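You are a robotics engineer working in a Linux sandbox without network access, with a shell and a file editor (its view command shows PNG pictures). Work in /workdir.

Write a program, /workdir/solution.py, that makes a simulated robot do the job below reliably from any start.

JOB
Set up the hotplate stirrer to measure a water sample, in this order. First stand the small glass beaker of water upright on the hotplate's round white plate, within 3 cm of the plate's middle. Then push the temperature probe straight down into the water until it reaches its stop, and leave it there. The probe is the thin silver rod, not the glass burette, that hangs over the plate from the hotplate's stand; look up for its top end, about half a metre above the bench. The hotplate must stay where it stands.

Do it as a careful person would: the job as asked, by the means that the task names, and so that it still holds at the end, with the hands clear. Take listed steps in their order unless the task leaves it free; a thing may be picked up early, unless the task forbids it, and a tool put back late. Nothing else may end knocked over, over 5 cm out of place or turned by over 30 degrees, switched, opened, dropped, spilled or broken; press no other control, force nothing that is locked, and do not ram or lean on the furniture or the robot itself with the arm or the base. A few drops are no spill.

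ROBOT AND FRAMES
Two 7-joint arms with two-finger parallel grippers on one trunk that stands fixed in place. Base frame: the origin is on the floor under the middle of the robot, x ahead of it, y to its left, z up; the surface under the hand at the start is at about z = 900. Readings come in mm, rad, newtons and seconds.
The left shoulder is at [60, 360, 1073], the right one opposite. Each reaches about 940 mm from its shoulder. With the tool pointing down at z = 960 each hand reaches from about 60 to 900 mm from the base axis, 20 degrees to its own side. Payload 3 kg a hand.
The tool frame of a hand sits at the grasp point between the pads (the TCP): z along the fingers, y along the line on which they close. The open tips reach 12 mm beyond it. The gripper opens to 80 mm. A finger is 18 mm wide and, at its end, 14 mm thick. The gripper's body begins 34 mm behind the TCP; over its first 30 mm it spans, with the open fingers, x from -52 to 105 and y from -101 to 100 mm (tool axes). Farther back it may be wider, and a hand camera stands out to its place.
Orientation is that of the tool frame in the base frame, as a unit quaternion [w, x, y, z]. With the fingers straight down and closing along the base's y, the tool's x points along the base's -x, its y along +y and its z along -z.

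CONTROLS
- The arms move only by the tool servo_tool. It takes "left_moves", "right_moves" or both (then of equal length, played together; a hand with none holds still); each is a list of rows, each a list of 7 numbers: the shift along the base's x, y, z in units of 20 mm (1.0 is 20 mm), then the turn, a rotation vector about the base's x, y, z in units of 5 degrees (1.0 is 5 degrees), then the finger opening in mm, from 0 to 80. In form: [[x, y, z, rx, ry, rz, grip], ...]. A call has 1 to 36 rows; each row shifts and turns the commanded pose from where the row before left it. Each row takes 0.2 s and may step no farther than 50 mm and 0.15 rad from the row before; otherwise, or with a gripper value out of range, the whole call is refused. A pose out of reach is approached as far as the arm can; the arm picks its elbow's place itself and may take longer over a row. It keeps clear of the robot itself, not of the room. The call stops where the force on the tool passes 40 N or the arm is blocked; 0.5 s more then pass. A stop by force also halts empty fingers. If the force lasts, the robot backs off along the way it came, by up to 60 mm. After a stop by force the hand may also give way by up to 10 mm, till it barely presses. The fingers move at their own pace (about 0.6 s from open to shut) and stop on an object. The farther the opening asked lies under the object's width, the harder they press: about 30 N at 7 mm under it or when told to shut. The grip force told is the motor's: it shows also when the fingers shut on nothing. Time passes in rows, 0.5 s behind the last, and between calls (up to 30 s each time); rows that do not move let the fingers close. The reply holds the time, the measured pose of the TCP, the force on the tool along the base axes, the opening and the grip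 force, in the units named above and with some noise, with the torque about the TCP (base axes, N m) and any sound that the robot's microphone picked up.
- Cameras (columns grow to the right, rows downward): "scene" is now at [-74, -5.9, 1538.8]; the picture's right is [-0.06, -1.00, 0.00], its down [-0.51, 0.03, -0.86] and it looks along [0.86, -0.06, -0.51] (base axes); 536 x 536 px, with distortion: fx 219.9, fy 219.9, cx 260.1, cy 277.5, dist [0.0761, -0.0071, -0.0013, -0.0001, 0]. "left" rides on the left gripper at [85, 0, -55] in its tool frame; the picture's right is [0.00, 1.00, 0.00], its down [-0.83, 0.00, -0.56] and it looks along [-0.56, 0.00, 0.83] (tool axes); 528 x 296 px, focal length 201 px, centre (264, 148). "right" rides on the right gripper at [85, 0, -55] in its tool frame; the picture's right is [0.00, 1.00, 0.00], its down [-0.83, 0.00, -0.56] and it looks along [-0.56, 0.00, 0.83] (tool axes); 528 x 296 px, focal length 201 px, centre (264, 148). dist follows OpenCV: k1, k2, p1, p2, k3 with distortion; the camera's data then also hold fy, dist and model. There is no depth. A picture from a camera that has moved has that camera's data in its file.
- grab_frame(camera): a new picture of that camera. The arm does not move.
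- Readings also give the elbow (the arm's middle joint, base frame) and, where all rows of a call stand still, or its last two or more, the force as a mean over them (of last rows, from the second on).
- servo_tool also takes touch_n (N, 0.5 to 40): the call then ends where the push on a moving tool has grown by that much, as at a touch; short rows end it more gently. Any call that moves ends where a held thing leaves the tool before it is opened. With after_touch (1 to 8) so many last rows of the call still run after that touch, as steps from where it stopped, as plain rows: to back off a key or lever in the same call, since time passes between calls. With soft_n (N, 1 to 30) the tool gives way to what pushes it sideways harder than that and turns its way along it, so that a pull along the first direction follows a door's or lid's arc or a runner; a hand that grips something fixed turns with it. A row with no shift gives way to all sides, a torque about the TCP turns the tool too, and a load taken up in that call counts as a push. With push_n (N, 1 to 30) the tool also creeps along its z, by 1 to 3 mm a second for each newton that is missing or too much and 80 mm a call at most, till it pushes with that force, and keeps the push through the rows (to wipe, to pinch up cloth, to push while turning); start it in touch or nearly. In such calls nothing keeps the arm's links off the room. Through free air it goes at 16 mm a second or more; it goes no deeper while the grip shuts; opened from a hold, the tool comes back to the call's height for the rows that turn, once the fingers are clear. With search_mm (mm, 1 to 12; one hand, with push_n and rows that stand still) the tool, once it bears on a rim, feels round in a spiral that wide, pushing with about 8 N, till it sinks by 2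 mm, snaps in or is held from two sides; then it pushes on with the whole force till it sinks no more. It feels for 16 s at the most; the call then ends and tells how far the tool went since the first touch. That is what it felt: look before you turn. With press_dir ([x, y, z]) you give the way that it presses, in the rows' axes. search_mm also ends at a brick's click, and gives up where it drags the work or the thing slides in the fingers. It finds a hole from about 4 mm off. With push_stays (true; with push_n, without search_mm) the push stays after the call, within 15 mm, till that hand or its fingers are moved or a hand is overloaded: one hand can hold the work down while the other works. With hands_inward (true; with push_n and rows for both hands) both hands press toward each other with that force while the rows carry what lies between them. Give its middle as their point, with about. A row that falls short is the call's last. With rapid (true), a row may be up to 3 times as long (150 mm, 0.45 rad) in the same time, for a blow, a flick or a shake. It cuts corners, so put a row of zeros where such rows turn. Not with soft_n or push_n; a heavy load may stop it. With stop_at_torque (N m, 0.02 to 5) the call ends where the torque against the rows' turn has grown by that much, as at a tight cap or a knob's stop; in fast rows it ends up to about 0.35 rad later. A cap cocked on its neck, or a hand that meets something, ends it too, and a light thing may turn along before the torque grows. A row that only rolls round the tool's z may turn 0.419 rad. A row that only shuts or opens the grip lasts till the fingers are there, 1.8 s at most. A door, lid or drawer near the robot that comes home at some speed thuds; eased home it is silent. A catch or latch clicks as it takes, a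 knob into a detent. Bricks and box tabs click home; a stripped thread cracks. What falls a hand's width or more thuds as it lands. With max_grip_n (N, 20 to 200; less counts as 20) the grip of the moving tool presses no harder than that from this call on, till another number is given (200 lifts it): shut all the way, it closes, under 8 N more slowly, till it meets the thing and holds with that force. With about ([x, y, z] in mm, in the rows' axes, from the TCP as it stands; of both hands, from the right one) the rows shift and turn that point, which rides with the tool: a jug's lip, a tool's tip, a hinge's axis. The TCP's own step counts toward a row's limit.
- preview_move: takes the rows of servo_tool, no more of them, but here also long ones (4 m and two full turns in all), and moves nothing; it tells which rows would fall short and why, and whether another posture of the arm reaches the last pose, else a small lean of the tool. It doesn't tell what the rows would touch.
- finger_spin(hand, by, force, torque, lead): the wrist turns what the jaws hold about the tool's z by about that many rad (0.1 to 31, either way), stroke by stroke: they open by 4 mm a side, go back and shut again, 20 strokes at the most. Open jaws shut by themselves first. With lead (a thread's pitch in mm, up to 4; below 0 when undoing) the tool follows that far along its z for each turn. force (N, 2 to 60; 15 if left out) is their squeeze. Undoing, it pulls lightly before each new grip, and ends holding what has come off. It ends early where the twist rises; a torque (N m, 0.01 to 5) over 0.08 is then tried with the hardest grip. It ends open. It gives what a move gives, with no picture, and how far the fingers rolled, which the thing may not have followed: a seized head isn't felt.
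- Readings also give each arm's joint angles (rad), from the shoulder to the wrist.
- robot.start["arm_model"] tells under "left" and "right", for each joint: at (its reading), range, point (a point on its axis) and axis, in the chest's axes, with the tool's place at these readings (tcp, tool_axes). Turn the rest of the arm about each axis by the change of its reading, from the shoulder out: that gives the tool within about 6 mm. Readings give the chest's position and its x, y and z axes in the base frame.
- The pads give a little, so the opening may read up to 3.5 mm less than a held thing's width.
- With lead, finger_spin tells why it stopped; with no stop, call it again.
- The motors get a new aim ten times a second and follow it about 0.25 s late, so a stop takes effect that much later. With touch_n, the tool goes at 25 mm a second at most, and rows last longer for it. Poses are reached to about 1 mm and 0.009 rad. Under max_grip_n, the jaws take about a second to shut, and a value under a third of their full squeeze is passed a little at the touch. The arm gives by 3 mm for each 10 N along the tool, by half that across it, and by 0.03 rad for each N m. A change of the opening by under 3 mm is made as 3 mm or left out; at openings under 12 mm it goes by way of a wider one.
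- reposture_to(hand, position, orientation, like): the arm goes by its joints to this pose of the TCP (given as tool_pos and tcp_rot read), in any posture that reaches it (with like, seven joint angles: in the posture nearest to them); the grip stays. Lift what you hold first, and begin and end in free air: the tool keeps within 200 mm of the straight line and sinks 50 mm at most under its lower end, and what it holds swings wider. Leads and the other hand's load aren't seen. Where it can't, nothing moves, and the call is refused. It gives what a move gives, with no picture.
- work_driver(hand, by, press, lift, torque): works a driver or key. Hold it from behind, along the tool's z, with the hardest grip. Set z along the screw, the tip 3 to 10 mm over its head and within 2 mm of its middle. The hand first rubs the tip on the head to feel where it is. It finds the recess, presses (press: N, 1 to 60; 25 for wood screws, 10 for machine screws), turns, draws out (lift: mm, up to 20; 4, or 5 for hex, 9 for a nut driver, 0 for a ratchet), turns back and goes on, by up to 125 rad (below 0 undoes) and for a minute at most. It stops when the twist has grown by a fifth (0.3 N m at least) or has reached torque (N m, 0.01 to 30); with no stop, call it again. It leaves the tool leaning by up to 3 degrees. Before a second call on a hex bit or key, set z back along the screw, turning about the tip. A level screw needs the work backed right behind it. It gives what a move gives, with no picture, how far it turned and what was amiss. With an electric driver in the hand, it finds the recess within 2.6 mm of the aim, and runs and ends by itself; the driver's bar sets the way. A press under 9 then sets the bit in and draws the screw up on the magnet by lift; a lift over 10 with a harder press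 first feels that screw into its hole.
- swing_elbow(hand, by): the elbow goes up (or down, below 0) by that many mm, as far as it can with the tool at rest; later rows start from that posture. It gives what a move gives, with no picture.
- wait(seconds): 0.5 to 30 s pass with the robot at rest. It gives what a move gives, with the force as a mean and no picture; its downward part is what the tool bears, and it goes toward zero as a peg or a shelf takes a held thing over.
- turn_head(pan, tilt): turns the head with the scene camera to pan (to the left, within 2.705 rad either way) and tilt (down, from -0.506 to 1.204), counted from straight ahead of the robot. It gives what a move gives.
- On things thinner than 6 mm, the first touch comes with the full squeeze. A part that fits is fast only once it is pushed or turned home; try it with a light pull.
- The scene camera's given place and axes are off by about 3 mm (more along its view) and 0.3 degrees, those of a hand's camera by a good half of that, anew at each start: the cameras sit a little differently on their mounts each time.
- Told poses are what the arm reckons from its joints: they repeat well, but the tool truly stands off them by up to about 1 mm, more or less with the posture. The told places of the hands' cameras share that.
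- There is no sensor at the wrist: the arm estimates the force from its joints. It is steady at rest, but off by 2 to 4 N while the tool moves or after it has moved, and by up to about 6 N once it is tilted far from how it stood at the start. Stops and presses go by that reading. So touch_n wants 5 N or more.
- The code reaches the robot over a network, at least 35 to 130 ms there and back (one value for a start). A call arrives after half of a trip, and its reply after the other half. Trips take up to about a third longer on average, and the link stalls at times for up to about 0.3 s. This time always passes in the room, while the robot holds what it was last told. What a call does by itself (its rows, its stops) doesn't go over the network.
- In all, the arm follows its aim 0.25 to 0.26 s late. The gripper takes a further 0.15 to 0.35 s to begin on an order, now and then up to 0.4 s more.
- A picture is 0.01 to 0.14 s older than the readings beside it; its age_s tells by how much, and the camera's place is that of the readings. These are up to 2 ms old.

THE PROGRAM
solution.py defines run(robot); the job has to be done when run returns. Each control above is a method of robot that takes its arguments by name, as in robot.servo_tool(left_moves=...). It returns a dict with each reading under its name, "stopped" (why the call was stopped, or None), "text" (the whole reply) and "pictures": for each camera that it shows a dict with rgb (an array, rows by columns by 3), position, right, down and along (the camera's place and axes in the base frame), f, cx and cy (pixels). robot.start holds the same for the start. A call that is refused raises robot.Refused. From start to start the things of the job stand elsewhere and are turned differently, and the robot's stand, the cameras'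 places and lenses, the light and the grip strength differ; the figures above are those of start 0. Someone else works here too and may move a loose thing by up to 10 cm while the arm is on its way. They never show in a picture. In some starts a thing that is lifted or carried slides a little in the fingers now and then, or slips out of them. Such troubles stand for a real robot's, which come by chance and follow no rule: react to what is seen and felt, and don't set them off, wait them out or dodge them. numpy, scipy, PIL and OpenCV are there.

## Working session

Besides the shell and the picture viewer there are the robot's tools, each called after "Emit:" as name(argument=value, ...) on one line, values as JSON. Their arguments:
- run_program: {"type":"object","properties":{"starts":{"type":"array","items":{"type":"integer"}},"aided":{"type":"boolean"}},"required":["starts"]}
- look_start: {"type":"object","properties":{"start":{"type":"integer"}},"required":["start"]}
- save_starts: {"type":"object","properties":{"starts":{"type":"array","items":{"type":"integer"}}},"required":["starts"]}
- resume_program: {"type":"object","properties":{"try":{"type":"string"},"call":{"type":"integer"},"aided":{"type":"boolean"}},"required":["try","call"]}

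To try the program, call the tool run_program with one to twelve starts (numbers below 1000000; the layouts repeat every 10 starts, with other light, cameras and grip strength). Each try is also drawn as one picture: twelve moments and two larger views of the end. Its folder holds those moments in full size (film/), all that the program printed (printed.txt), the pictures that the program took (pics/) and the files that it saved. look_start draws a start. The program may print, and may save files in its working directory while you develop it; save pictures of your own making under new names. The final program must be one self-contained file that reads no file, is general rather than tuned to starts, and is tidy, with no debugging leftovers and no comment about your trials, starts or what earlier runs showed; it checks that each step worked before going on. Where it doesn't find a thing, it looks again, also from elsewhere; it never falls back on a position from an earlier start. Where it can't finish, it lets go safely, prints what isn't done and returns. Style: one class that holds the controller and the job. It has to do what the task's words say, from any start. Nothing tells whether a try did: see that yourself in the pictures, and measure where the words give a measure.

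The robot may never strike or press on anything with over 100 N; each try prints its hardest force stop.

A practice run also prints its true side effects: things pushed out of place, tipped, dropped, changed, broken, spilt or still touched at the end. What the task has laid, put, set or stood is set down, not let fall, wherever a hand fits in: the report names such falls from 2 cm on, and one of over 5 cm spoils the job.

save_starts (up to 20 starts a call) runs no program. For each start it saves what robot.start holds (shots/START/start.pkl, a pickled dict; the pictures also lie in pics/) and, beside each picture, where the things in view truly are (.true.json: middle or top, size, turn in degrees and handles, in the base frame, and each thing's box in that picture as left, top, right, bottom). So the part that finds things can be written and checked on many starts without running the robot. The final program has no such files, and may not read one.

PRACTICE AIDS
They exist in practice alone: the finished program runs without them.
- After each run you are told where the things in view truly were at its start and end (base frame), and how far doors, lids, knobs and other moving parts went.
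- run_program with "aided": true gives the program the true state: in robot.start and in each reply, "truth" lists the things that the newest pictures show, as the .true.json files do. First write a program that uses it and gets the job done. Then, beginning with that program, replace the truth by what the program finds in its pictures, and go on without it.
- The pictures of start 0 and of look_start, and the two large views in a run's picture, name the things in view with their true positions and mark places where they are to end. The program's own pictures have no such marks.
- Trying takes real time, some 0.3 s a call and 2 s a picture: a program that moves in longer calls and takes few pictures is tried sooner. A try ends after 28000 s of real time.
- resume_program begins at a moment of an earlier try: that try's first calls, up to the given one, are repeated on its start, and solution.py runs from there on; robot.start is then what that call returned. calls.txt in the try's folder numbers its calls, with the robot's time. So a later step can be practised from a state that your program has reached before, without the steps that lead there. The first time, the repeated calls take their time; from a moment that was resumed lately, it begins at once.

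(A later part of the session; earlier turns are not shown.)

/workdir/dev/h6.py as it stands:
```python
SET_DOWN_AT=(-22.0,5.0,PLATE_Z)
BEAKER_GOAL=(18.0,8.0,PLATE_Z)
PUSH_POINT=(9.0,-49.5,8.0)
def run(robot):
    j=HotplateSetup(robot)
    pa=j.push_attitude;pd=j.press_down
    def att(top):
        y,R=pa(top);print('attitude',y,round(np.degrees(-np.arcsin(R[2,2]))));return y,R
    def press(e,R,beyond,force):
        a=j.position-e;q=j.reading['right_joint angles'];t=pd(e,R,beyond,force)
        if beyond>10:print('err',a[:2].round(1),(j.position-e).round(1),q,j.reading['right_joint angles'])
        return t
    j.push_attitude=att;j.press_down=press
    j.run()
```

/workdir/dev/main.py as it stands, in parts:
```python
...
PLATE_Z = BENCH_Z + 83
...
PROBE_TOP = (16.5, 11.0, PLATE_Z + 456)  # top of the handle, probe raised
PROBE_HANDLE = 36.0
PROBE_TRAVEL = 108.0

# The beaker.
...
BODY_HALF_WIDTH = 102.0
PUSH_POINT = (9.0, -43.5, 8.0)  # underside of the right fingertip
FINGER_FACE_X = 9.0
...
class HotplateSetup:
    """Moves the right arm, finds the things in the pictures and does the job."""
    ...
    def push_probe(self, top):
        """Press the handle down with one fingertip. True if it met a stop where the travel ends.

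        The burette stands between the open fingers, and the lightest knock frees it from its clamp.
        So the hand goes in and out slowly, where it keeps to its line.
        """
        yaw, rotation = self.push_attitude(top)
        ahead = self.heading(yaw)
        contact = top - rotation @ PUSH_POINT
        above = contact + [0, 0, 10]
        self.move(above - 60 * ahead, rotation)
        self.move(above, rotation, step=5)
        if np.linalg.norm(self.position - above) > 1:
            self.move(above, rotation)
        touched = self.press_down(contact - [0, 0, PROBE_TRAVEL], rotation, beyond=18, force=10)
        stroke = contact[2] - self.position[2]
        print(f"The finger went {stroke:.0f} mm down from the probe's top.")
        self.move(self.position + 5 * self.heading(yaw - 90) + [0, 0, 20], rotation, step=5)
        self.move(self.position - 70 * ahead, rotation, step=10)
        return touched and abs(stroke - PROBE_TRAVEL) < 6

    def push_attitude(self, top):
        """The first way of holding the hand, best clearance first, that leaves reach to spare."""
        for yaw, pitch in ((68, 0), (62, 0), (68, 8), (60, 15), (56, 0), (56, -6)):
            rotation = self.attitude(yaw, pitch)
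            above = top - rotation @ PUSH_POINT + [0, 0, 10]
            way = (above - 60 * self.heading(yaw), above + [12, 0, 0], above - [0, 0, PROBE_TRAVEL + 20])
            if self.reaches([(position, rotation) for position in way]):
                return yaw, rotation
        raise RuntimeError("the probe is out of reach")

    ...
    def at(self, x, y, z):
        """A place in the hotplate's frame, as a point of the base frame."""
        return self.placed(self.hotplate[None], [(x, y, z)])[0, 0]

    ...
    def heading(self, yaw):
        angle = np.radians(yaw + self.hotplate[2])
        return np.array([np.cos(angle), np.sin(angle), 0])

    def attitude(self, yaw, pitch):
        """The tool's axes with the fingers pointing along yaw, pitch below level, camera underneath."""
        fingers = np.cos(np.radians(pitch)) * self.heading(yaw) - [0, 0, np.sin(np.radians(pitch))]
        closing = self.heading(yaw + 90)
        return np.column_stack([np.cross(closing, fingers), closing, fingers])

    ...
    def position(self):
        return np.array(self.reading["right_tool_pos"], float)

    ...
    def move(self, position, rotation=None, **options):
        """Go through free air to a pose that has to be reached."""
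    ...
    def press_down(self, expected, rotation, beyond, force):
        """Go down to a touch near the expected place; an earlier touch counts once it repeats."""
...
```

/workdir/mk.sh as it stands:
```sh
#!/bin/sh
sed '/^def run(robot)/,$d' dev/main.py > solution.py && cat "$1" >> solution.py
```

Emit:
run_program(starts=[21,20,27,24])

```text
start 21: the program ran to its end; ended at 90 s after 60 calls; force stops 0; side effects: none; picture: runs/024_start21/film.png
truly, at the start (base frame, mm): small glass beaker middle [560.0, -22.0, 936.0], turned -129.0 degrees; round hot plate top [813.0, 21.0, 983.0], turned -90.0 degrees; temperature probe middle [830.0, 32.0, 1350.0], slid to 0.0 (shut 0.0, open 108.0); plastic stopper middle [745.0, 533.0, 1109.0], turned -90.0 degrees; round flask middle [613.0, -181.0, 1017.0], turned 123.0 degrees; volumetric flask middle [618.0, 376.0, 967.0], turned -3.0 degrees; volumetric flask middle [609.0, 424.0, 969.0], turned -50.0 degrees; mantle knob middle [722.0, -353.0, 964.0], turned to 0.0 degrees (shut 0.0, open 270.0); volumetric flask middle [674.0, 372.0, 969.0], turned -29.0 degrees; stoppered tube middle [745.0, 533.0, 1007.0], turned -90.0 degrees; volumetric flask middle [684.0, 451.0, 967.0], turned -16.0 degrees; volumetric flask middle [727.0, 369.0, 970.0], turned 5.0 degrees; burette middle [804.0, 23.0, 1278.0], turned -90.0 degrees; volumetric flask middle [743.0, 458.0, 966.0], turned -42.0 degrees; heating mantle middle [805.0, -312.0, 974.0], turned -90.0 degrees; nozzle cap middle [719.0, 633.0, 1035.0], turned -40.0 degrees
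truly, at the end (base frame, mm): small glass beaker middle [831.0, 29.0, 1019.0], turned -116.0 degrees; round hot plate top [813.0, 22.0, 983.0], turned -90.0 degrees; temperature probe middle [830.0, 32.0, 1246.0], slid to 104.3 (shut 0.0, open 108.0); burette middle [804.0, 23.0, 1278.0], turned -90.0 degrees; plastic stopper middle [745.0, 533.0, 1109.0], turned -90.0 degrees; round flask middle [613.0, -181.0, 1017.0], turned 123.0 degrees; burette valve middle [812.0, 4.0, 1150.0], turned to 0.0 degrees (shut 0.0, open 180.0); volumetric flask middle [618.0, 376.0, 967.0], turned -3.0 degrees; volumetric flask middle [609.0, 424.0, 969.0], turned -50.0 degrees; stir knob middle [683.0, 3.0, 951.0], turned to 0.0 degrees (shut 0.0, open 270.0); volumetric flask middle [674.0, 372.0, 969.0], turned -29.0 degrees; stoppered tube middle [745.0, 533.0, 1007.0], turned -90.0 degrees; heat knob middle [683.0, 69.0, 951.0], turned to 0.0 degrees (shut 0.0, open 270.0); volumetric flask middle [684.0, 451.0, 967.0], turned -16.0 degrees; volumetric flask middle [727.0, 369.0, 970.0], turned 5.0 degrees; hotplate power switch middle [748.0, -64.0, 930.0], turned to 0.0 degrees (shut 0.0, open 24.0)
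truly, parts that move: temperature probe slides from 0 (shut) to 108 (open) mm: 0 at the start, 0 to 104.3 on the way, 104.3 at the end; mantle knob turns from 0 (shut) to 270 (open) degrees: 0 at the start, 0 to 0 on the way, 0 at the end; burette valve turns from 0 (shut) to 180 (open) degrees: 0 at the start, 0 to 0 on the way, 0 at the end; stir knob turns from 0 (shut) to 270 (open) degrees: 0 at the start, 0 to 0 on the way, 0 at the end; heat knob turns from 0 (shut) to 270 (open) degrees: 0 at the start, 0 to 0 on the way, 0 at the end; hotplate power switch turns from 0 (shut) to 24 (open) degrees: 0 at the start, 0 to 0 on the way, 0 at the end; pear funnel stopcock turns from 0 (shut) to 90 (open) degrees: 90 at the start, 90 to 90 on the way, 90 at the end; top stirrer drawer unit drawer slides from 0 (shut) to 475 (open) mm: 0 at the start, 0 to 0 on the way, 0 at the end
The plate's middle is at x 813, y 20.
The beaker stands 20 mm from the plate's middle and 4 mm from the probe's line.
attitude 68 0
err [0.2 0.4] [ 0.6 -1.   2.5] [-0.026, 0.771, 1.014, 0.808, 0.545, 0.572, -1.134] [-0.3, 0.819, 1.269, 1.237, 0.759, 0.36, -1.534]
The finger went 106 mm down from the probe's top.
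The beaker stands 21 mm from the plate's middle and 4 mm from the probe's line.
Done: the beaker stands on the plate and the probe is down at its stop.

start 20: the program ran to its end; ended at 88 s after 59 calls; force stops 0; side effects: none; picture: runs/024_start20/film.png
truly, at the start (base frame, mm): small glass beaker middle [365.0, -55.0, 936.0], turned 82.0 degrees; round hot plate top [613.0, -79.0, 983.0], turned -90.0 degrees; temperature probe middle [630.0, -68.0, 1350.0], slid to 0.0 (shut 0.0, open 108.0); plastic stopper middle [545.0, 433.0, 1109.0], turned -90.0 degrees; burette middle [604.0, -77.0, 1278.0], turned -90.0 degrees; stoppered tube middle [545.0, 433.0, 1007.0], turned -90.0 degrees; burette valve middle [612.0, -96.0, 1150.0], turned to 0.0 degrees (shut 0.0, open 180.0); glass stopper middle [804.0, 303.0, 1097.0], turned -98.0 degrees; nozzle cap middle [519.0, 533.0, 1035.0], turned -40.0 degrees; heating mantle middle [605.0, -412.0, 974.0], turned -90.0 degrees; mantle knob middle [522.0, -453.0, 964.0], turned to 0.0 degrees (shut 0.0, open 270.0); round flask middle [413.0, -281.0, 1017.0], turned 123.0 degrees; glass stopper middle [816.0, 181.0, 1108.0], turned 110.0 degrees; volumetric flask middle [592.0, 359.0, 965.0], turned -8.0 degrees; volumetric flask middle [543.0, 358.0, 966.0], turned -42.0 degrees; volumetric flask middle [592.0, 275.0, 972.0], turned -21.0 degrees
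truly, at the end (base frame, mm): small glass beaker middle [631.0, -71.0, 1019.0], turned 81.0 degrees; round hot plate top [613.0, -79.0, 983.0], turned -90.0 degrees; temperature probe middle [630.0, -68.0, 1247.0], slid to 103.6 (shut 0.0, open 108.0); plastic stopper middle [545.0, 433.0, 1109.0], turned -90.0 degrees; burette middle [604.0, -77.0, 1278.0], turned -90.0 degrees; stoppered tube middle [545.0, 433.0, 1007.0], turned -90.0 degrees; glass stopper middle [804.0, 303.0, 1097.0], turned -98.0 degrees; burette valve middle [612.0, -96.0, 1150.0], turned to 0.0 degrees (shut 0.0, open 180.0); round flask middle [413.0, -281.0, 1017.0], turned 123.0 degrees; nozzle cap middle [519.0, 533.0, 1035.0], turned -40.0 degrees; glass stopper middle [816.0, 181.0, 1108.0], turned 110.0 degrees; volumetric flask middle [592.0, 359.0, 965.0], turned -8.0 degrees; volumetric flask middle [543.0, 358.0, 966.0], turned -42.0 degrees; stir knob middle [483.0, -98.0, 951.0], turned to 0.0 degrees (shut 0.0, open 270.0); volumetric flask middle [592.0, 275.0, 972.0], turned -21.0 degrees; volumetric flask middle [484.0, 351.0, 967.0], turned -16.0 degrees
truly, parts that move: temperature probe slides from 0 (shut) to 108 (open) mm: 0 at the start, 0 to 103.6 on the way, 103.6 at the end; burette valve turns from 0 (shut) to 180 (open) degrees: 0 at the start, 0 to 0 on the way, 0 at the end; mantle knob turns from 0 (shut) to 270 (open) degrees: 0 at the start, 0 to 0 on the way, 0 at the end; stir knob turns from 0 (shut) to 270 (open) degrees: 0 at the start, 0 to 0 on the way, 0 at the end; heat knob turns from 0 (shut) to 270 (open) degrees: 0 at the start, 0 to 0 on the way, 0 at the end; hotplate power switch turns from 0 (shut) to 24 (open) degrees: 0 at the start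, 0 to 0 on the way, 0 at the end; pear funnel stopcock turns from 0 (shut) to 90 (open) degrees: 90 at the start, 90 to 90 on the way, 90 at the end; top stirrer drawer unit drawer slides from 0 (shut) to 475 (open) mm: 0 at the start, 0 to 0 on the way, 0 at the end
The plate's middle is at x 613, y -79.
The beaker stands 20 mm from the plate's middle and 4 mm from the probe's line.
attitude 68 0
err [-0.4 -0. ] [-0.2 -0.4  3.3] [0.595, -0.255, -0.178, 1.868, 1.58, 0.766, -1.642] [0.593, -0.255, -0.194, 2.093, 1.789, 0.81, -1.958]
The finger went 105 mm down from the probe's top.
The beaker stands 20 mm from the plate's middle and 3 mm from the probe's line.
Done: the beaker stands on the plate and the probe is down at its stop.

start 27: the program ran to its end; ended at 83 s after 59 calls; force stops 0; side effects: none; picture: runs/024_start27/film.png
truly, at the start (base frame, mm): small glass beaker middle [490.0, -111.0, 936.0], turned -96.0 degrees; round hot plate top [713.0, -179.0, 983.0], turned -90.0 degrees; temperature probe middle [730.0, -168.0, 1350.0], slid to 0.0 (shut 0.0, open 108.0); plastic stopper middle [645.0, 333.0, 1109.0], turned -90.0 degrees; nozzle cap middle [619.0, 433.0, 1035.0], turned -40.0 degrees; stoppered tube middle [645.0, 332.0, 1007.0], turned -90.0 degrees; dispensing bottle middle [619.0, 433.0, 960.0], turned -40.0 degrees; volumetric flask middle [584.0, 251.0, 967.0], turned -16.0 degrees; volumetric flask middle [643.0, 258.0, 966.0], turned -42.0 degrees; volumetric flask middle [509.0, 224.0, 969.0], turned -50.0 degrees; volumetric flask middle [692.0, 259.0, 965.0], turned -8.0 degrees; long test tube rack middle [712.0, 321.0, 940.0], turned 0.0 degrees; volumetric flask middle [574.0, 172.0, 969.0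], turned -29.0 degrees; volumetric flask middle [518.0, 176.0, 967.0], turned -3.0 degrees; volumetric flask middle [627.0, 169.0, 970.0], turned 5.0 degrees; glass stopper middle [664.0, 714.0, 1099.0], turned 110.0 degrees
truly, at the end (base frame, mm): small glass beaker middle [731.0, -171.0, 1019.0], turned -100.0 degrees; round hot plate top [713.0, -179.0, 983.0], turned -90.0 degrees; temperature probe middle [730.0, -168.0, 1247.0], slid to 103.7 (shut 0.0, open 108.0); plastic stopper middle [645.0, 333.0, 1109.0], turned -90.0 degrees; burette middle [704.0, -177.0, 1278.0], turned -90.0 degrees; nozzle cap middle [619.0, 433.0, 1035.0], turned -40.0 degrees; stoppered tube middle [645.0, 332.0, 1007.0], turned -90.0 degrees; round flask middle [513.0, -381.0, 1017.0], turned 123.0 degrees; burette valve middle [712.0, -196.0, 1150.0], turned to 0.0 degrees (shut 0.0, open 180.0); dispensing bottle middle [619.0, 433.0, 960.0], turned -40.0 degrees; stir knob middle [583.0, -198.0, 951.0], turned to 0.0 degrees (shut 0.0, open 270.0); volumetric flask middle [584.0, 251.0, 967.0], turned -16.0 degrees; volumetric flask middle [643.0, 258.0, 966.0], turned -42.0 degrees; heat knob middle [583.0, -132.0, 951.0], turned to 0.0 degrees (shut 0.0, open 270.0); volumetric flask middle [509.0, 224.0, 969.0], turned -50.0 degrees; volumetric flask middle [692.0, 259.0, 965.0], turned -8.0 degrees
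truly, parts that move: temperature probe slides from 0 (shut) to 108 (open) mm: 0 at the start, 0 to 103.7 on the way, 103.7 at the end; burette valve turns from 0 (shut) to 180 (open) degrees: 0 at the start, 0 to 0 on the way, 0 at the end; stir knob turns from 0 (shut) to 270 (open) degrees: 0 at the start, 0 to 0 on the way, 0 at the end; heat knob turns from 0 (shut) to 270 (open) degrees: 0 at the start, 0 to 0 on the way, 0 at the end; pear funnel stopcock turns from 0 (shut) to 90 (open) degrees: 90 at the start, 90 to 90 on the way, 90 at the end; top stirrer drawer unit drawer slides from 0 (shut) to 475 (open) mm: 0 at the start, 0 to 0 on the way, 0 at the end; hotplate power switch turns from 0 (shut) to 24 (open) degrees: 0 at the start, 0 to 0 on the way, 0 at the end; mantle knob turns from 0 (shut) to 270 (open) degrees: 0 at the start, 0 to 0 on the way, 0 at the end
The plate's middle is at x 712, y -179.
The beaker stands 20 mm from the plate's middle and 3 mm from the probe's line.
attitude 68 0
err [-0.5 -0.2] [-1.1  0.1  2.6] [0.333, -0.021, -0.234, 1.623, 1.585, 1.089, -1.611] [0.321, -0.03, -0.227, 1.869, 1.702, 1.11, -1.881]
The finger went 105 mm down from the probe's top.
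The beaker stands 21 mm from the plate's middle and 4 mm from the probe's line.
Done: the beaker stands on the plate and the probe is down at its stop.

start 24: the program ran to its end; ended at 82 s after 59 calls; force stops 0; side effects: none; picture: runs/024_start24/film.png
truly, at the start (base frame, mm): small glass beaker middle [425.0, 98.0, 936.0], turned 62.0 degrees; round hot plate top [663.0, 71.0, 983.0], turned -90.0 degrees; temperature probe middle [680.0, 82.0, 1350.0], slid to 0.0 (shut 0.0, open 108.0); burette middle [654.0, 73.0, 1278.0], turned -90.0 degrees; plastic stopper middle [595.0, 583.0, 1109.0], turned -90.0 degrees; mantle knob middle [572.0, -303.0, 964.0], turned to 0.0 degrees (shut 0.0, open 270.0); glass stopper middle [866.0, 331.0, 1108.0], turned 110.0 degrees; burette valve middle [662.0, 54.0, 1150.0], turned to 0.0 degrees (shut 0.0, open 180.0); glass stopper middle [854.0, 453.0, 1097.0], turned -98.0 degrees; volumetric flask middle [577.0, 419.0, 970.0], turned 5.0 degrees; heating mantle middle [655.0, -262.0, 974.0], turned -90.0 degrees; volumetric flask middle [524.0, 422.0, 969.0], turned -29.0 degrees; volumetric flask middle [642.0, 425.0, 972.0], turned -21.0 degrees; stoppered tube middle [595.0, 583.0, 1007.0], turned -90.0 degrees; volumetric flask middle [468.0, 426.0, 967.0], turned -3.0 degrees; small glass beaker middle [605.0, -460.0, 936.0], turned -94.0 degrees
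truly, at the end (base frame, mm): small glass beaker middle [680.0, 78.0, 1019.0], turned 64.0 degrees; round hot plate top [663.0, 71.0, 983.0], turned -90.0 degrees; temperature probe middle [680.0, 82.0, 1247.0], slid to 103.7 (shut 0.0, open 108.0); burette middle [654.0, 73.0, 1278.0], turned -90.0 degrees; plastic stopper middle [595.0, 583.0, 1109.0], turned -90.0 degrees; round flask middle [463.0, -131.0, 1017.0], turned 123.0 degrees; burette valve middle [662.0, 54.0, 1150.0], turned to 0.0 degrees (shut 0.0, open 180.0); glass stopper middle [866.0, 331.0, 1108.0], turned 110.0 degrees; glass stopper middle [854.0, 453.0, 1097.0], turned -98.0 degrees; volumetric flask middle [577.0, 419.0, 970.0], turned 5.0 degrees; stir knob middle [533.0, 52.0, 951.0], turned to 0.0 degrees (shut 0.0, open 270.0); volumetric flask middle [524.0, 422.0, 969.0], turned -29.0 degrees; volumetric flask middle [642.0, 425.0, 972.0], turned -21.0 degrees; stoppered tube middle [595.0, 583.0, 1007.0], turned -90.0 degrees; volumetric flask middle [468.0, 426.0, 967.0], turned -3.0 degrees; heat knob middle [533.0, 118.0, 951.0], turned to 0.0 degrees (shut 0.0, open 270.0)
truly, parts that move: temperature probe slides from 0 (shut) to 108 (open) mm: 0 at the start, 0 to 103.7 on the way, 103.7 at the end; mantle knob turns from 0 (shut) to 270 (open) degrees: 0 at the start, 0 to 0 on the way, 0 at the end; burette valve turns from 0 (shut) to 180 (open) degrees: 0 at the start, 0 to 0 on the way, 0 at the end; stir knob turns from 0 (shut) to 270 (open) degrees: 0 at the start, 0 to 0 on the way, 0 at the end; heat knob turns from 0 (shut) to 270 (open) degrees: 0 at the start, 0 to 0 on the way, 0 at the end; hotplate power switch turns from 0 (shut) to 24 (open) degrees: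 0 at the start, 0 to 0 on the way, 0 at the end; pear funnel stopcock turns from 0 (shut) to 90 (open) degrees: 90 at the start, 90 to 90 on the way, 90 at the end; top stirrer drawer unit drawer slides from 0 (shut) to 475 (open) mm: 0 at the start, 0 to 0 on the way, 0 at the end
The plate's middle is at x 662, y 72.
The beaker stands 19 mm from the plate's middle and 5 mm from the probe's line.
attitude 68 0
err [-0.1  0. ] [-0.  0.  4.] [0.431, 0.124, 0.211, 1.452, 1.545, 0.552, -1.571] [0.4, 0.108, 0.223, 1.681, 1.869, 0.602, -1.963]
The finger went 104 mm down from the probe's top.
The beaker stands 19 mm from the plate's middle and 5 mm from the probe's line.
Done: the beaker stands on the plate and the probe is down at its stop.
```

```bash
cd /workdir && grep -n "grab_frame\|preview" runs/024_start24/calls.txt | tail -9 | tr '\n' ';'; cat > dev/h7.py <<'E'
def run(robot):
    j=HotplateSetup(robot)
    j.hotplate=np.array([663,71.3,0.])
    top=j.at(*PROBE_TOP)
    for yaw,pitch,tip in ((68,0,8),(68,8,11),(62,0,8),(74,0,8)):
        R=j.attitude(yaw,pitch);pp=np.array([9,-43.5,tip]);contact=top-R@pp
        above=contact+[0,0,10]
        if pitch==0 and yaw==68:
            j.move(above-60*j.heading(yaw),R);j.move(above,R,step=5)
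            j.press_down(contact-[0,0,108],R,18,10)
        o=[]
        for d in (-7,-5,-3,0,2,3,4,5,6):
            stop=contact-[0,0,108]+d*j.heading(yaw+90)
            j.move([*j.position[:2],stop[2]+12],step=5)
            j.move(stop+[0,0,12],R,step=4)
            t=j.press_down(stop,R,12,10)
            o.append('%d:%.1f%s'%(d,stop[2]-j.position[2],'' if t else '!'))
        j.move([*j.position[:2],stop[2]+12],step=5);j.move(contact-[0,0,96]-5*j.heading(yaw+90),step=4)
        print(yaw,pitch,*o)
E
./mk.sh dev/h7.py
```

```text
34:34 48.2 s grab_frame;36:36 49.6 s grab_frame;39:39 53.5 s grab_frame;41:41 54.9 s grab_frame;42:42 55.0 s preview_move;50:50 72.4 s grab_frame;52:52 73.7 s grab_frame;55:55 78.2 s grab_frame;57:57 79.4 s grab_frame;
```

Emit:
resume_program(try="024_start24", call=41)

```text
start 24: the program ran to its end; ended at 221 s after 130 calls; force stops 0; side effects: none; picture: runs/025_start24/film.png
truly, at the start (base frame, mm): small glass beaker middle [425.0, 98.0, 936.0], turned 62.0 degrees; round hot plate top [663.0, 71.0, 983.0], turned -90.0 degrees; temperature probe middle [680.0, 82.0, 1350.0], slid to 0.0 (shut 0.0, open 108.0); burette middle [654.0, 73.0, 1278.0], turned -90.0 degrees; plastic stopper middle [595.0, 583.0, 1109.0], turned -90.0 degrees; mantle knob middle [572.0, -303.0, 964.0], turned to 0.0 degrees (shut 0.0, open 270.0); glass stopper middle [866.0, 331.0, 1108.0], turned 110.0 degrees; burette valve middle [662.0, 54.0, 1150.0], turned to 0.0 degrees (shut 0.0, open 180.0); glass stopper middle [854.0, 453.0, 1097.0], turned -98.0 degrees; volumetric flask middle [577.0, 419.0, 970.0], turned 5.0 degrees; heating mantle middle [655.0, -262.0, 974.0], turned -90.0 degrees; volumetric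 flask middle [524.0, 422.0, 969.0], turned -29.0 degrees; volumetric flask middle [642.0, 425.0, 972.0], turned -21.0 degrees; stoppered tube middle [595.0, 583.0, 1007.0], turned -90.0 degrees; volumetric flask middle [468.0, 426.0, 967.0], turned -3.0 degrees; small glass beaker middle [605.0, -460.0, 936.0], turned -94.0 degrees
truly, at the end (base frame, mm): small glass beaker middle [680.0, 79.0, 1019.0], turned 64.0 degrees; round hot plate top [663.0, 72.0, 983.0], turned -90.0 degrees; temperature probe middle [680.0, 82.0, 1242.0], slid to 108.0 (shut 0.0, open 108.0); burette middle [654.0, 73.0, 1278.0], turned -90.0 degrees; burette valve middle [662.0, 54.0, 1150.0], turned to 0.0 degrees (shut 0.0, open 180.0); plastic stopper middle [595.0, 583.0, 1109.0], turned -90.0 degrees; glass stopper middle [866.0, 331.0, 1108.0], turned 110.0 degrees; glass stopper middle [854.0, 453.0, 1097.0], turned -98.0 degrees; volumetric flask middle [577.0, 419.0, 970.0], turned 5.0 degrees; volumetric flask middle [524.0, 422.0, 969.0], turned -29.0 degrees; volumetric flask middle [642.0, 425.0, 972.0], turned -21.0 degrees; stoppered tube middle [595.0, 583.0, 1007.0], turned -90.0 degrees; volumetric flask middle [468.0, 426.0, 967.0], turned -3.0 degrees; volumetric flask middle [711.0, 422.0, 971.0], turned -47.0 degrees; volumetric flask middle [534.0, 501.0, 967.0], turned -16.0 degrees; volumetric flask middle [593.0, 508.0, 966.0], turned -42.0 degrees
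truly, parts that move: temperature probe slides from 0 (shut) to 108 (open) mm: 0 at the start, 0 to 108 on the way, 108 at the end; mantle knob turns from 0 (shut) to 270 (open) degrees: 0 at the start, 0 to 0 on the way, 0 at the end; burette valve turns from 0 (shut) to 180 (open) degrees: 0 at the start, 0 to 0 on the way, 0 at the end; stir knob turns from 0 (shut) to 270 (open) degrees: 0 at the start, 0 to 0 on the way, 0 at the end; heat knob turns from 0 (shut) to 270 (open) degrees: 0 at the start, 0 to 0 on the way, 0 at the end; hotplate power switch turns from 0 (shut) to 24 (open) degrees: 0 at the start, 0 to 0 on the way, 0 at the end; pear funnel stopcock turns from 0 (shut) to 90 (open) degrees: 90 at the start, 90 to 90 on the way, 90 at the end; top stirrer drawer unit drawer slides from 0 (shut) to 475 (open) mm: 0 at the start, 0 to 0 on the way, 0 at the end
68 0 -7:0.6 -5:0.2 -3:0.5 0:0.3 2:0.4 3:0.1 4:0.5 5:-4.2 6:-4.1
68 8 -7:0.4 -5:0.3 -3:0.2 0:0.2 2:0.2 3:0.5 4:0.1 5:0.6 6:0.1
62 0 -7:0.3 -5:0.4 -3:0.4 0:0.4 2:0.4 3:0.4 4:-2.8 5:-4.1 6:-3.9
74 0 -7:0.2 -5:0.2 -3:0.4 0:0.4 2:0.4 3:0.0 4:-2.0 5:-1.7 6:-3.9
```

```bash
cd /workdir && python3 - <<'E'
s=open('dev/main.py').read()
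def rep(a,b):
    global s
    assert s.count(a)==1,a
    s=s.replace(a,b)
a=s.index('        yaw, rotation = self.push_attitude(top)');b=s.index('    def push_attitude(')
s=s[:a]+'''        yaw, rotation = self.push_attitude(top)
        ahead, off_burette = self.heading(yaw), self.heading(yaw - 90)
        contact = top - rotation @ PUSH_POINT
        above, stop = contact + [0, 0, 10], contact - [0, 0, PROBE_TRAVEL]
        self.move(above - 60 * ahead, rotation)
        self.move(above, rotation, step=5)
        if np.linalg.norm(self.position - above) > 1:
            self.move(above, rotation)
        touched = self.press_down(stop, rotation, beyond=18, force=10)
        if self.position[2] > stop[2] + STOP_TOLERANCE:  # the finger may rest on the burette's clamp
            self.move(self.position + 4 * off_burette + [0, 0, 8], rotation, step=3)
            touched = self.press_down(stop + 4 * off_burette, rotation, beyond=18, force=10)
        stroke = contact[2] - self.position[2]
        print(f"The finger went {stroke:.1f} mm down from the probe's top.")
        self.move(self.position + 4 * off_burette + [0, 0, 20], rotation, step=5)
        self.move(self.position - 70 * ahead, rotation, step=10)
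        return touched and -STOP_TOLERANCE < stroke - PROBE_TRAVEL < 6

'''+s[b:]
rep('PROBE_TRAVEL = 108.0\n','PROBE_TRAVEL, STOP_TOLERANCE = 108.0, 1.5\n')
rep('PUSH_POINT = (9.0, -43.5, 8.0)','PUSH_POINT = (9.0, -42.0, 9.0)')
rep('((68, 0), (62, 0), (68, 8), (60, 15), (56, 0), (56, -6))','((68, 8), (68, 0), (62, 0), (60, 15), (56, 0), (56, -6))')
open('dev/main.py','w').write(s)
E
python3 - <<'E'
s=open('/workdir/dev/h6.py').read()
s=s.replace("SET_DOWN_AT=(-22.0,5.0,PLATE_Z)\nBEAKER_GOAL=(18.0,8.0,PLATE_Z)\nPUSH_POINT=(9.0,-49.5,8.0)\n","SET_DOWN_AT=(-19.0,5.0,PLATE_Z)\nBEAKER_GOAL=(21.0,8.0,PLATE_Z)\nPUSH_POINT=(9.0,-49.0,9.0)\n")
s=s.replace(",q,j.reading['right_joint angles'])",")")
open('/workdir/dev/h6.py','w').write(s)
E
./mk.sh dev/h6.py; python3 -c "import solution"
```

```text
(no output)
```

Emit:
run_program(starts=[31,30,36])

```text
start 31: the program ran to its end; ended at 91 s after 64 calls; force stops 0; side effects: none; picture: runs/026_start31/film.png
truly, at the start (base frame, mm): small glass beaker middle [560.0, -22.0, 936.0], turned -129.0 degrees; round hot plate top [813.0, 21.0, 983.0], turned -90.0 degrees; temperature probe middle [830.0, 32.0, 1350.0], slid to 0.0 (shut 0.0, open 108.0); plastic stopper middle [745.0, 533.0, 1109.0], turned -90.0 degrees; round flask middle [613.0, -181.0, 1017.0], turned 123.0 degrees; volumetric flask middle [618.0, 376.0, 967.0], turned -3.0 degrees; volumetric flask middle [609.0, 424.0, 969.0], turned -50.0 degrees; mantle knob middle [722.0, -353.0, 964.0], turned to 0.0 degrees (shut 0.0, open 270.0); volumetric flask middle [674.0, 372.0, 969.0], turned -29.0 degrees; stoppered tube middle [745.0, 533.0, 1007.0], turned -90.0 degrees; volumetric flask middle [684.0, 451.0, 967.0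], turned -16.0 degrees; volumetric flask middle [727.0, 369.0, 970.0], turned 5.0 degrees; burette middle [804.0, 23.0, 1278.0], turned -90.0 degrees; volumetric flask middle [743.0, 458.0, 966.0], turned -42.0 degrees; heating mantle middle [805.0, -312.0, 974.0], turned -90.0 degrees; nozzle cap middle [719.0, 633.0, 1035.0], turned -40.0 degrees
truly, at the end (base frame, mm): small glass beaker middle [832.0, 31.0, 1019.0], turned -124.0 degrees; round hot plate top [813.0, 22.0, 983.0], turned -90.0 degrees; temperature probe middle [830.0, 32.0, 1242.0], slid to 108.0 (shut 0.0, open 108.0); burette middle [804.0, 23.0, 1278.0], turned -90.0 degrees; plastic stopper middle [745.0, 533.0, 1109.0], turned -90.0 degrees; round flask middle [613.0, -181.0, 1017.0], turned 123.0 degrees; burette valve middle [812.0, 4.0, 1150.0], turned to 0.0 degrees (shut 0.0, open 180.0); volumetric flask middle [618.0, 376.0, 967.0], turned -3.0 degrees; volumetric flask middle [609.0, 424.0, 969.0], turned -50.0 degrees; stir knob middle [683.0, 3.0, 951.0], turned to 0.0 degrees (shut 0.0, open 270.0); volumetric flask middle [674.0, 372.0, 969.0], turned -29.0 degrees; stoppered tube middle [745.0, 533.0, 1007.0], turned -90.0 degrees; heat knob middle [683.0, 69.0, 951.0], turned to 0.0 degrees (shut 0.0, open 270.0); volumetric flask middle [684.0, 451.0, 967.0], turned -16.0 degrees; volumetric flask middle [727.0, 369.0, 970.0], turned 5.0 degrees; hotplate power switch middle [748.0, -64.0, 930.0], turned to 0.0 degrees (shut 0.0, open 24.0)
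truly, parts that move: temperature probe slides from 0 (shut) to 108 (open) mm: 0 at the start, 0 to 108 on the way, 108 at the end; mantle knob turns from 0 (shut) to 270 (open) degrees: 0 at the start, 0 to 0 on the way, 0 at the end; burette valve turns from 0 (shut) to 180 (open) degrees: 0 at the start, 0 to 0 on the way, 0 at the end; stir knob turns from 0 (shut) to 270 (open) degrees: 0 at the start, 0 to 0 on the way, 0 at the end; heat knob turns from 0 (shut) to 270 (open) degrees: 0 at the start, 0 to 0 on the way, 0 at the end; hotplate power switch turns from 0 (shut) to 24 (open) degrees: 0 at the start, 0 to 0 on the way, 0 at the end; pear funnel stopcock turns from 0 (shut) to 90 (open) degrees: 90 at the start, 90 to 90 on the way, 90 at the end; top stirrer drawer unit drawer slides from 0 (shut) to 475 (open) mm: 0 at the start, 0 to 0 on the way, 0 at the end
The plate's middle is at x 812, y 23.
The beaker stands 20 mm from the plate's middle and 4 mm from the probe's line.
attitude 68 0
err [-0.1  0.4] [ 0.3 -0.6  2.4]
err [0.5 0.4] [-0.6 -0.  -1.1]
The finger went 109.1 mm down from the probe's top.
The beaker stands 22 mm from the plate's middle and 4 mm from the probe's line.
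Done: the beaker stands on the plate and the probe is down at its stop.

start 30: the program ran to its end; ended at 87 s after 59 calls; force stops 0; side effects: none; picture: runs/026_start30/film.png
truly, at the start (base frame, mm): small glass beaker middle [365.0, -55.0, 936.0], turned 82.0 degrees; round hot plate top [613.0, -79.0, 983.0], turned -90.0 degrees; temperature probe middle [630.0, -68.0, 1350.0], slid to 0.0 (shut 0.0, open 108.0); plastic stopper middle [545.0, 433.0, 1109.0], turned -90.0 degrees; burette middle [604.0, -77.0, 1278.0], turned -90.0 degrees; stoppered tube middle [545.0, 433.0, 1007.0], turned -90.0 degrees; burette valve middle [612.0, -96.0, 1150.0], turned to 0.0 degrees (shut 0.0, open 180.0); glass stopper middle [804.0, 303.0, 1097.0], turned -98.0 degrees; nozzle cap middle [519.0, 533.0, 1035.0], turned -40.0 degrees; heating mantle middle [605.0, -412.0, 974.0], turned -90.0 degrees; mantle knob middle [522.0, -453.0, 964.0], turned to 0.0 degrees (shut 0.0, open 270.0); round flask middle [413.0, -281.0, 1017.0], turned 123.0 degrees; glass stopper middle [816.0, 181.0, 1108.0], turned 110.0 degrees; volumetric flask middle [592.0, 359.0, 965.0], turned -8.0 degrees; volumetric flask middle [543.0, 358.0, 966.0], turned -42.0 degrees; volumetric flask middle [592.0, 275.0, 972.0], turned -21.0 degrees
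truly, at the end (base frame, mm): small glass beaker middle [633.0, -72.0, 1019.0], turned 81.0 degrees; round hot plate top [613.0, -78.0, 983.0], turned -90.0 degrees; temperature probe middle [630.0, -68.0, 1242.0], slid to 108.0 (shut 0.0, open 108.0); plastic stopper middle [545.0, 433.0, 1109.0], turned -90.0 degrees; burette middle [604.0, -77.0, 1278.0], turned -90.0 degrees; stoppered tube middle [545.0, 433.0, 1007.0], turned -90.0 degrees; glass stopper middle [804.0, 303.0, 1097.0], turned -98.0 degrees; round flask middle [413.0, -281.0, 1017.0], turned 123.0 degrees; burette valve middle [612.0, -96.0, 1150.0], turned to 0.0 degrees (shut 0.0, open 180.0); nozzle cap middle [519.0, 533.0, 1035.0], turned -40.0 degrees; glass stopper middle [816.0, 181.0, 1108.0], turned 110.0 degrees; volumetric flask middle [592.0, 359.0, 965.0], turned -8.0 degrees; volumetric flask middle [543.0, 358.0, 966.0], turned -42.0 degrees; stir knob middle [483.0, -97.0, 951.0], turned to 0.0 degrees (shut 0.0, open 270.0); volumetric flask middle [592.0, 275.0, 972.0], turned -21.0 degrees; volumetric flask middle [484.0, 351.0, 967.0], turned -16.0 degrees
truly, parts that move: temperature probe slides from 0 (shut) to 108 (open) mm: 0 at the start, 0 to 108 on the way, 108 at the end; burette valve turns from 0 (shut) to 180 (open) degrees: 0 at the start, 0 to 0 on the way, 0 at the end; mantle knob turns from 0 (shut) to 270 (open) degrees: 0 at the start, 0 to 0 on the way, 0 at the end; stir knob turns from 0 (shut) to 270 (open) degrees: 0 at the start, 0 to 0 on the way, 0 at the end; heat knob turns from 0 (shut) to 270 (open) degrees: 0 at the start, 0 to 0 on the way, 0 at the end; hotplate power switch turns from 0 (shut) to 24 (open) degrees: 0 at the start, 0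 to 0 on the way, 0 at the end; pear funnel stopcock turns from 0 (shut) to 90 (open) degrees: 90 at the start, 90 to 90 on the way, 90 at the end; top stirrer drawer unit drawer slides from 0 (shut) to 475 (open) mm: 0 at the start, 0 to 0 on the way, 0 at the end
The plate's middle is at x 613, y -79.
The beaker stands 23 mm from the plate's middle and 6 mm from the probe's line.
attitude 68 8
err [0.1 0.2] [ 0.4 -1.2 -1.3]
The finger went 109.3 mm down from the probe's top.
The beaker stands 24 mm from the plate's middle and 7 mm from the probe's line.
Done: the beaker stands on the plate and the probe is down at its stop.

start 36: the program ran to its end; ended at 85 s after 62 calls; force stops 0; side effects: none; picture: runs/026_start36/film.png
truly, at the start (base frame, mm): small glass beaker middle [452.0, 84.0, 936.0], turned -8.0 degrees; round hot plate top [713.0, 21.0, 983.0], turned -90.0 degrees; temperature probe middle [730.0, 32.0, 1350.0], slid to 0.0 (shut 0.0, open 108.0); plastic stopper middle [645.0, 533.0, 1109.0], turned -90.0 degrees; mantle knob middle [622.0, -353.0, 964.0], turned to 0.0 degrees (shut 0.0, open 270.0); stoppered tube middle [645.0, 533.0, 1007.0], turned -90.0 degrees; burette middle [704.0, 23.0, 1278.0], turned -90.0 degrees; volumetric flask middle [574.0, 372.0, 969.0], turned -29.0 degrees; volumetric flask middle [627.0, 369.0, 970.0], turned 5.0 degrees; round flask middle [513.0, -181.0, 1017.0], turned 123.0 degrees; volumetric flask middle [518.0, 376.0, 967.0], turned -3.0 degrees; heating mantle middle [705.0, -312.0, 974.0], turned -90.0 degrees; volumetric flask middle [509.0, 424.0, 969.0], turned -50.0 degrees; volumetric flask middle [584.0, 451.0, 967.0], turned -16.0 degrees; volumetric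 flask middle [692.0, 375.0, 972.0], turned -21.0 degrees; volumetric flask middle [643.0, 458.0, 966.0], turned -42.0 degrees
truly, at the end (base frame, mm): small glass beaker middle [733.0, 30.0, 1019.0], turned -8.0 degrees; round hot plate top [713.0, 22.0, 983.0], turned -90.0 degrees; temperature probe middle [730.0, 32.0, 1243.0], slid to 107.5 (shut 0.0, open 108.0); plastic stopper middle [645.0, 533.0, 1109.0], turned -90.0 degrees; burette middle [704.0, 23.0, 1278.0], turned -90.0 degrees; round flask middle [513.0, -181.0, 1017.0], turned 123.0 degrees; burette valve middle [712.0, 4.0, 1150.0], turned to 0.0 degrees (shut 0.0, open 180.0); stoppered tube middle [645.0, 533.0, 1007.0], turned -90.0 degrees; volumetric flask middle [574.0, 372.0, 969.0], turned -29.0 degrees; volumetric flask middle [627.0, 369.0, 970.0], turned 5.0 degrees; volumetric flask middle [518.0, 376.0, 967.0], turned -3.0 degrees; stir knob middle [583.0, 3.0, 951.0], turned to 0.0 degrees (shut 0.0, open 270.0); volumetric flask middle [509.0, 424.0, 969.0], turned -50.0 degrees; volumetric flask middle [584.0, 451.0, 967.0], turned -16.0 degrees; volumetric flask middle [692.0, 375.0, 972.0], turned -21.0 degrees; volumetric flask middle [643.0, 458.0, 966.0], turned -42.0 degrees
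truly, parts that move: temperature probe slides from 0 (shut) to 108 (open) mm: 0 at the start, 0 to 107.5 on the way, 107.5 at the end; mantle knob turns from 0 (shut) to 270 (open) degrees: 0 at the start, 0 to 0 on the way, 0 at the end; burette valve turns from 0 (shut) to 180 (open) degrees: 0 at the start, 0 to 0 on the way, 0 at the end; stir knob turns from 0 (shut) to 270 (open) degrees: 0 at the start, 0 to 0 on the way, 0 at the end; heat knob turns from 0 (shut) to 270 (open) degrees: 0 at the start, 0 to 0 on the way, 0 at the end; hotplate power switch turns from 0 (shut) to 24 (open) degrees: 0 at the start, 0 to 0 on the way, 0 at the end; pear funnel stopcock turns from 0 (shut) to 90 (open) degrees: 90 at the start, 90 to 90 on the way, 90 at the end; top stirrer drawer unit drawer slides from 0 (shut) to 475 (open) mm: 0 at the start, 0 to 0 on the way, 0 at the end
The plate's middle is at x 712, y 21.
The beaker stands 22 mm from the plate's middle and 4 mm from the probe's line.
attitude 68 8
err [-0.3  0.2] [ 0.9 -2.   1.4]
The finger went 106.6 mm down from the probe's top.
The beaker stands 24 mm from the plate's middle and 5 mm from the probe's line.
Done: the beaker stands on the plate and the probe is down at its stop.
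```

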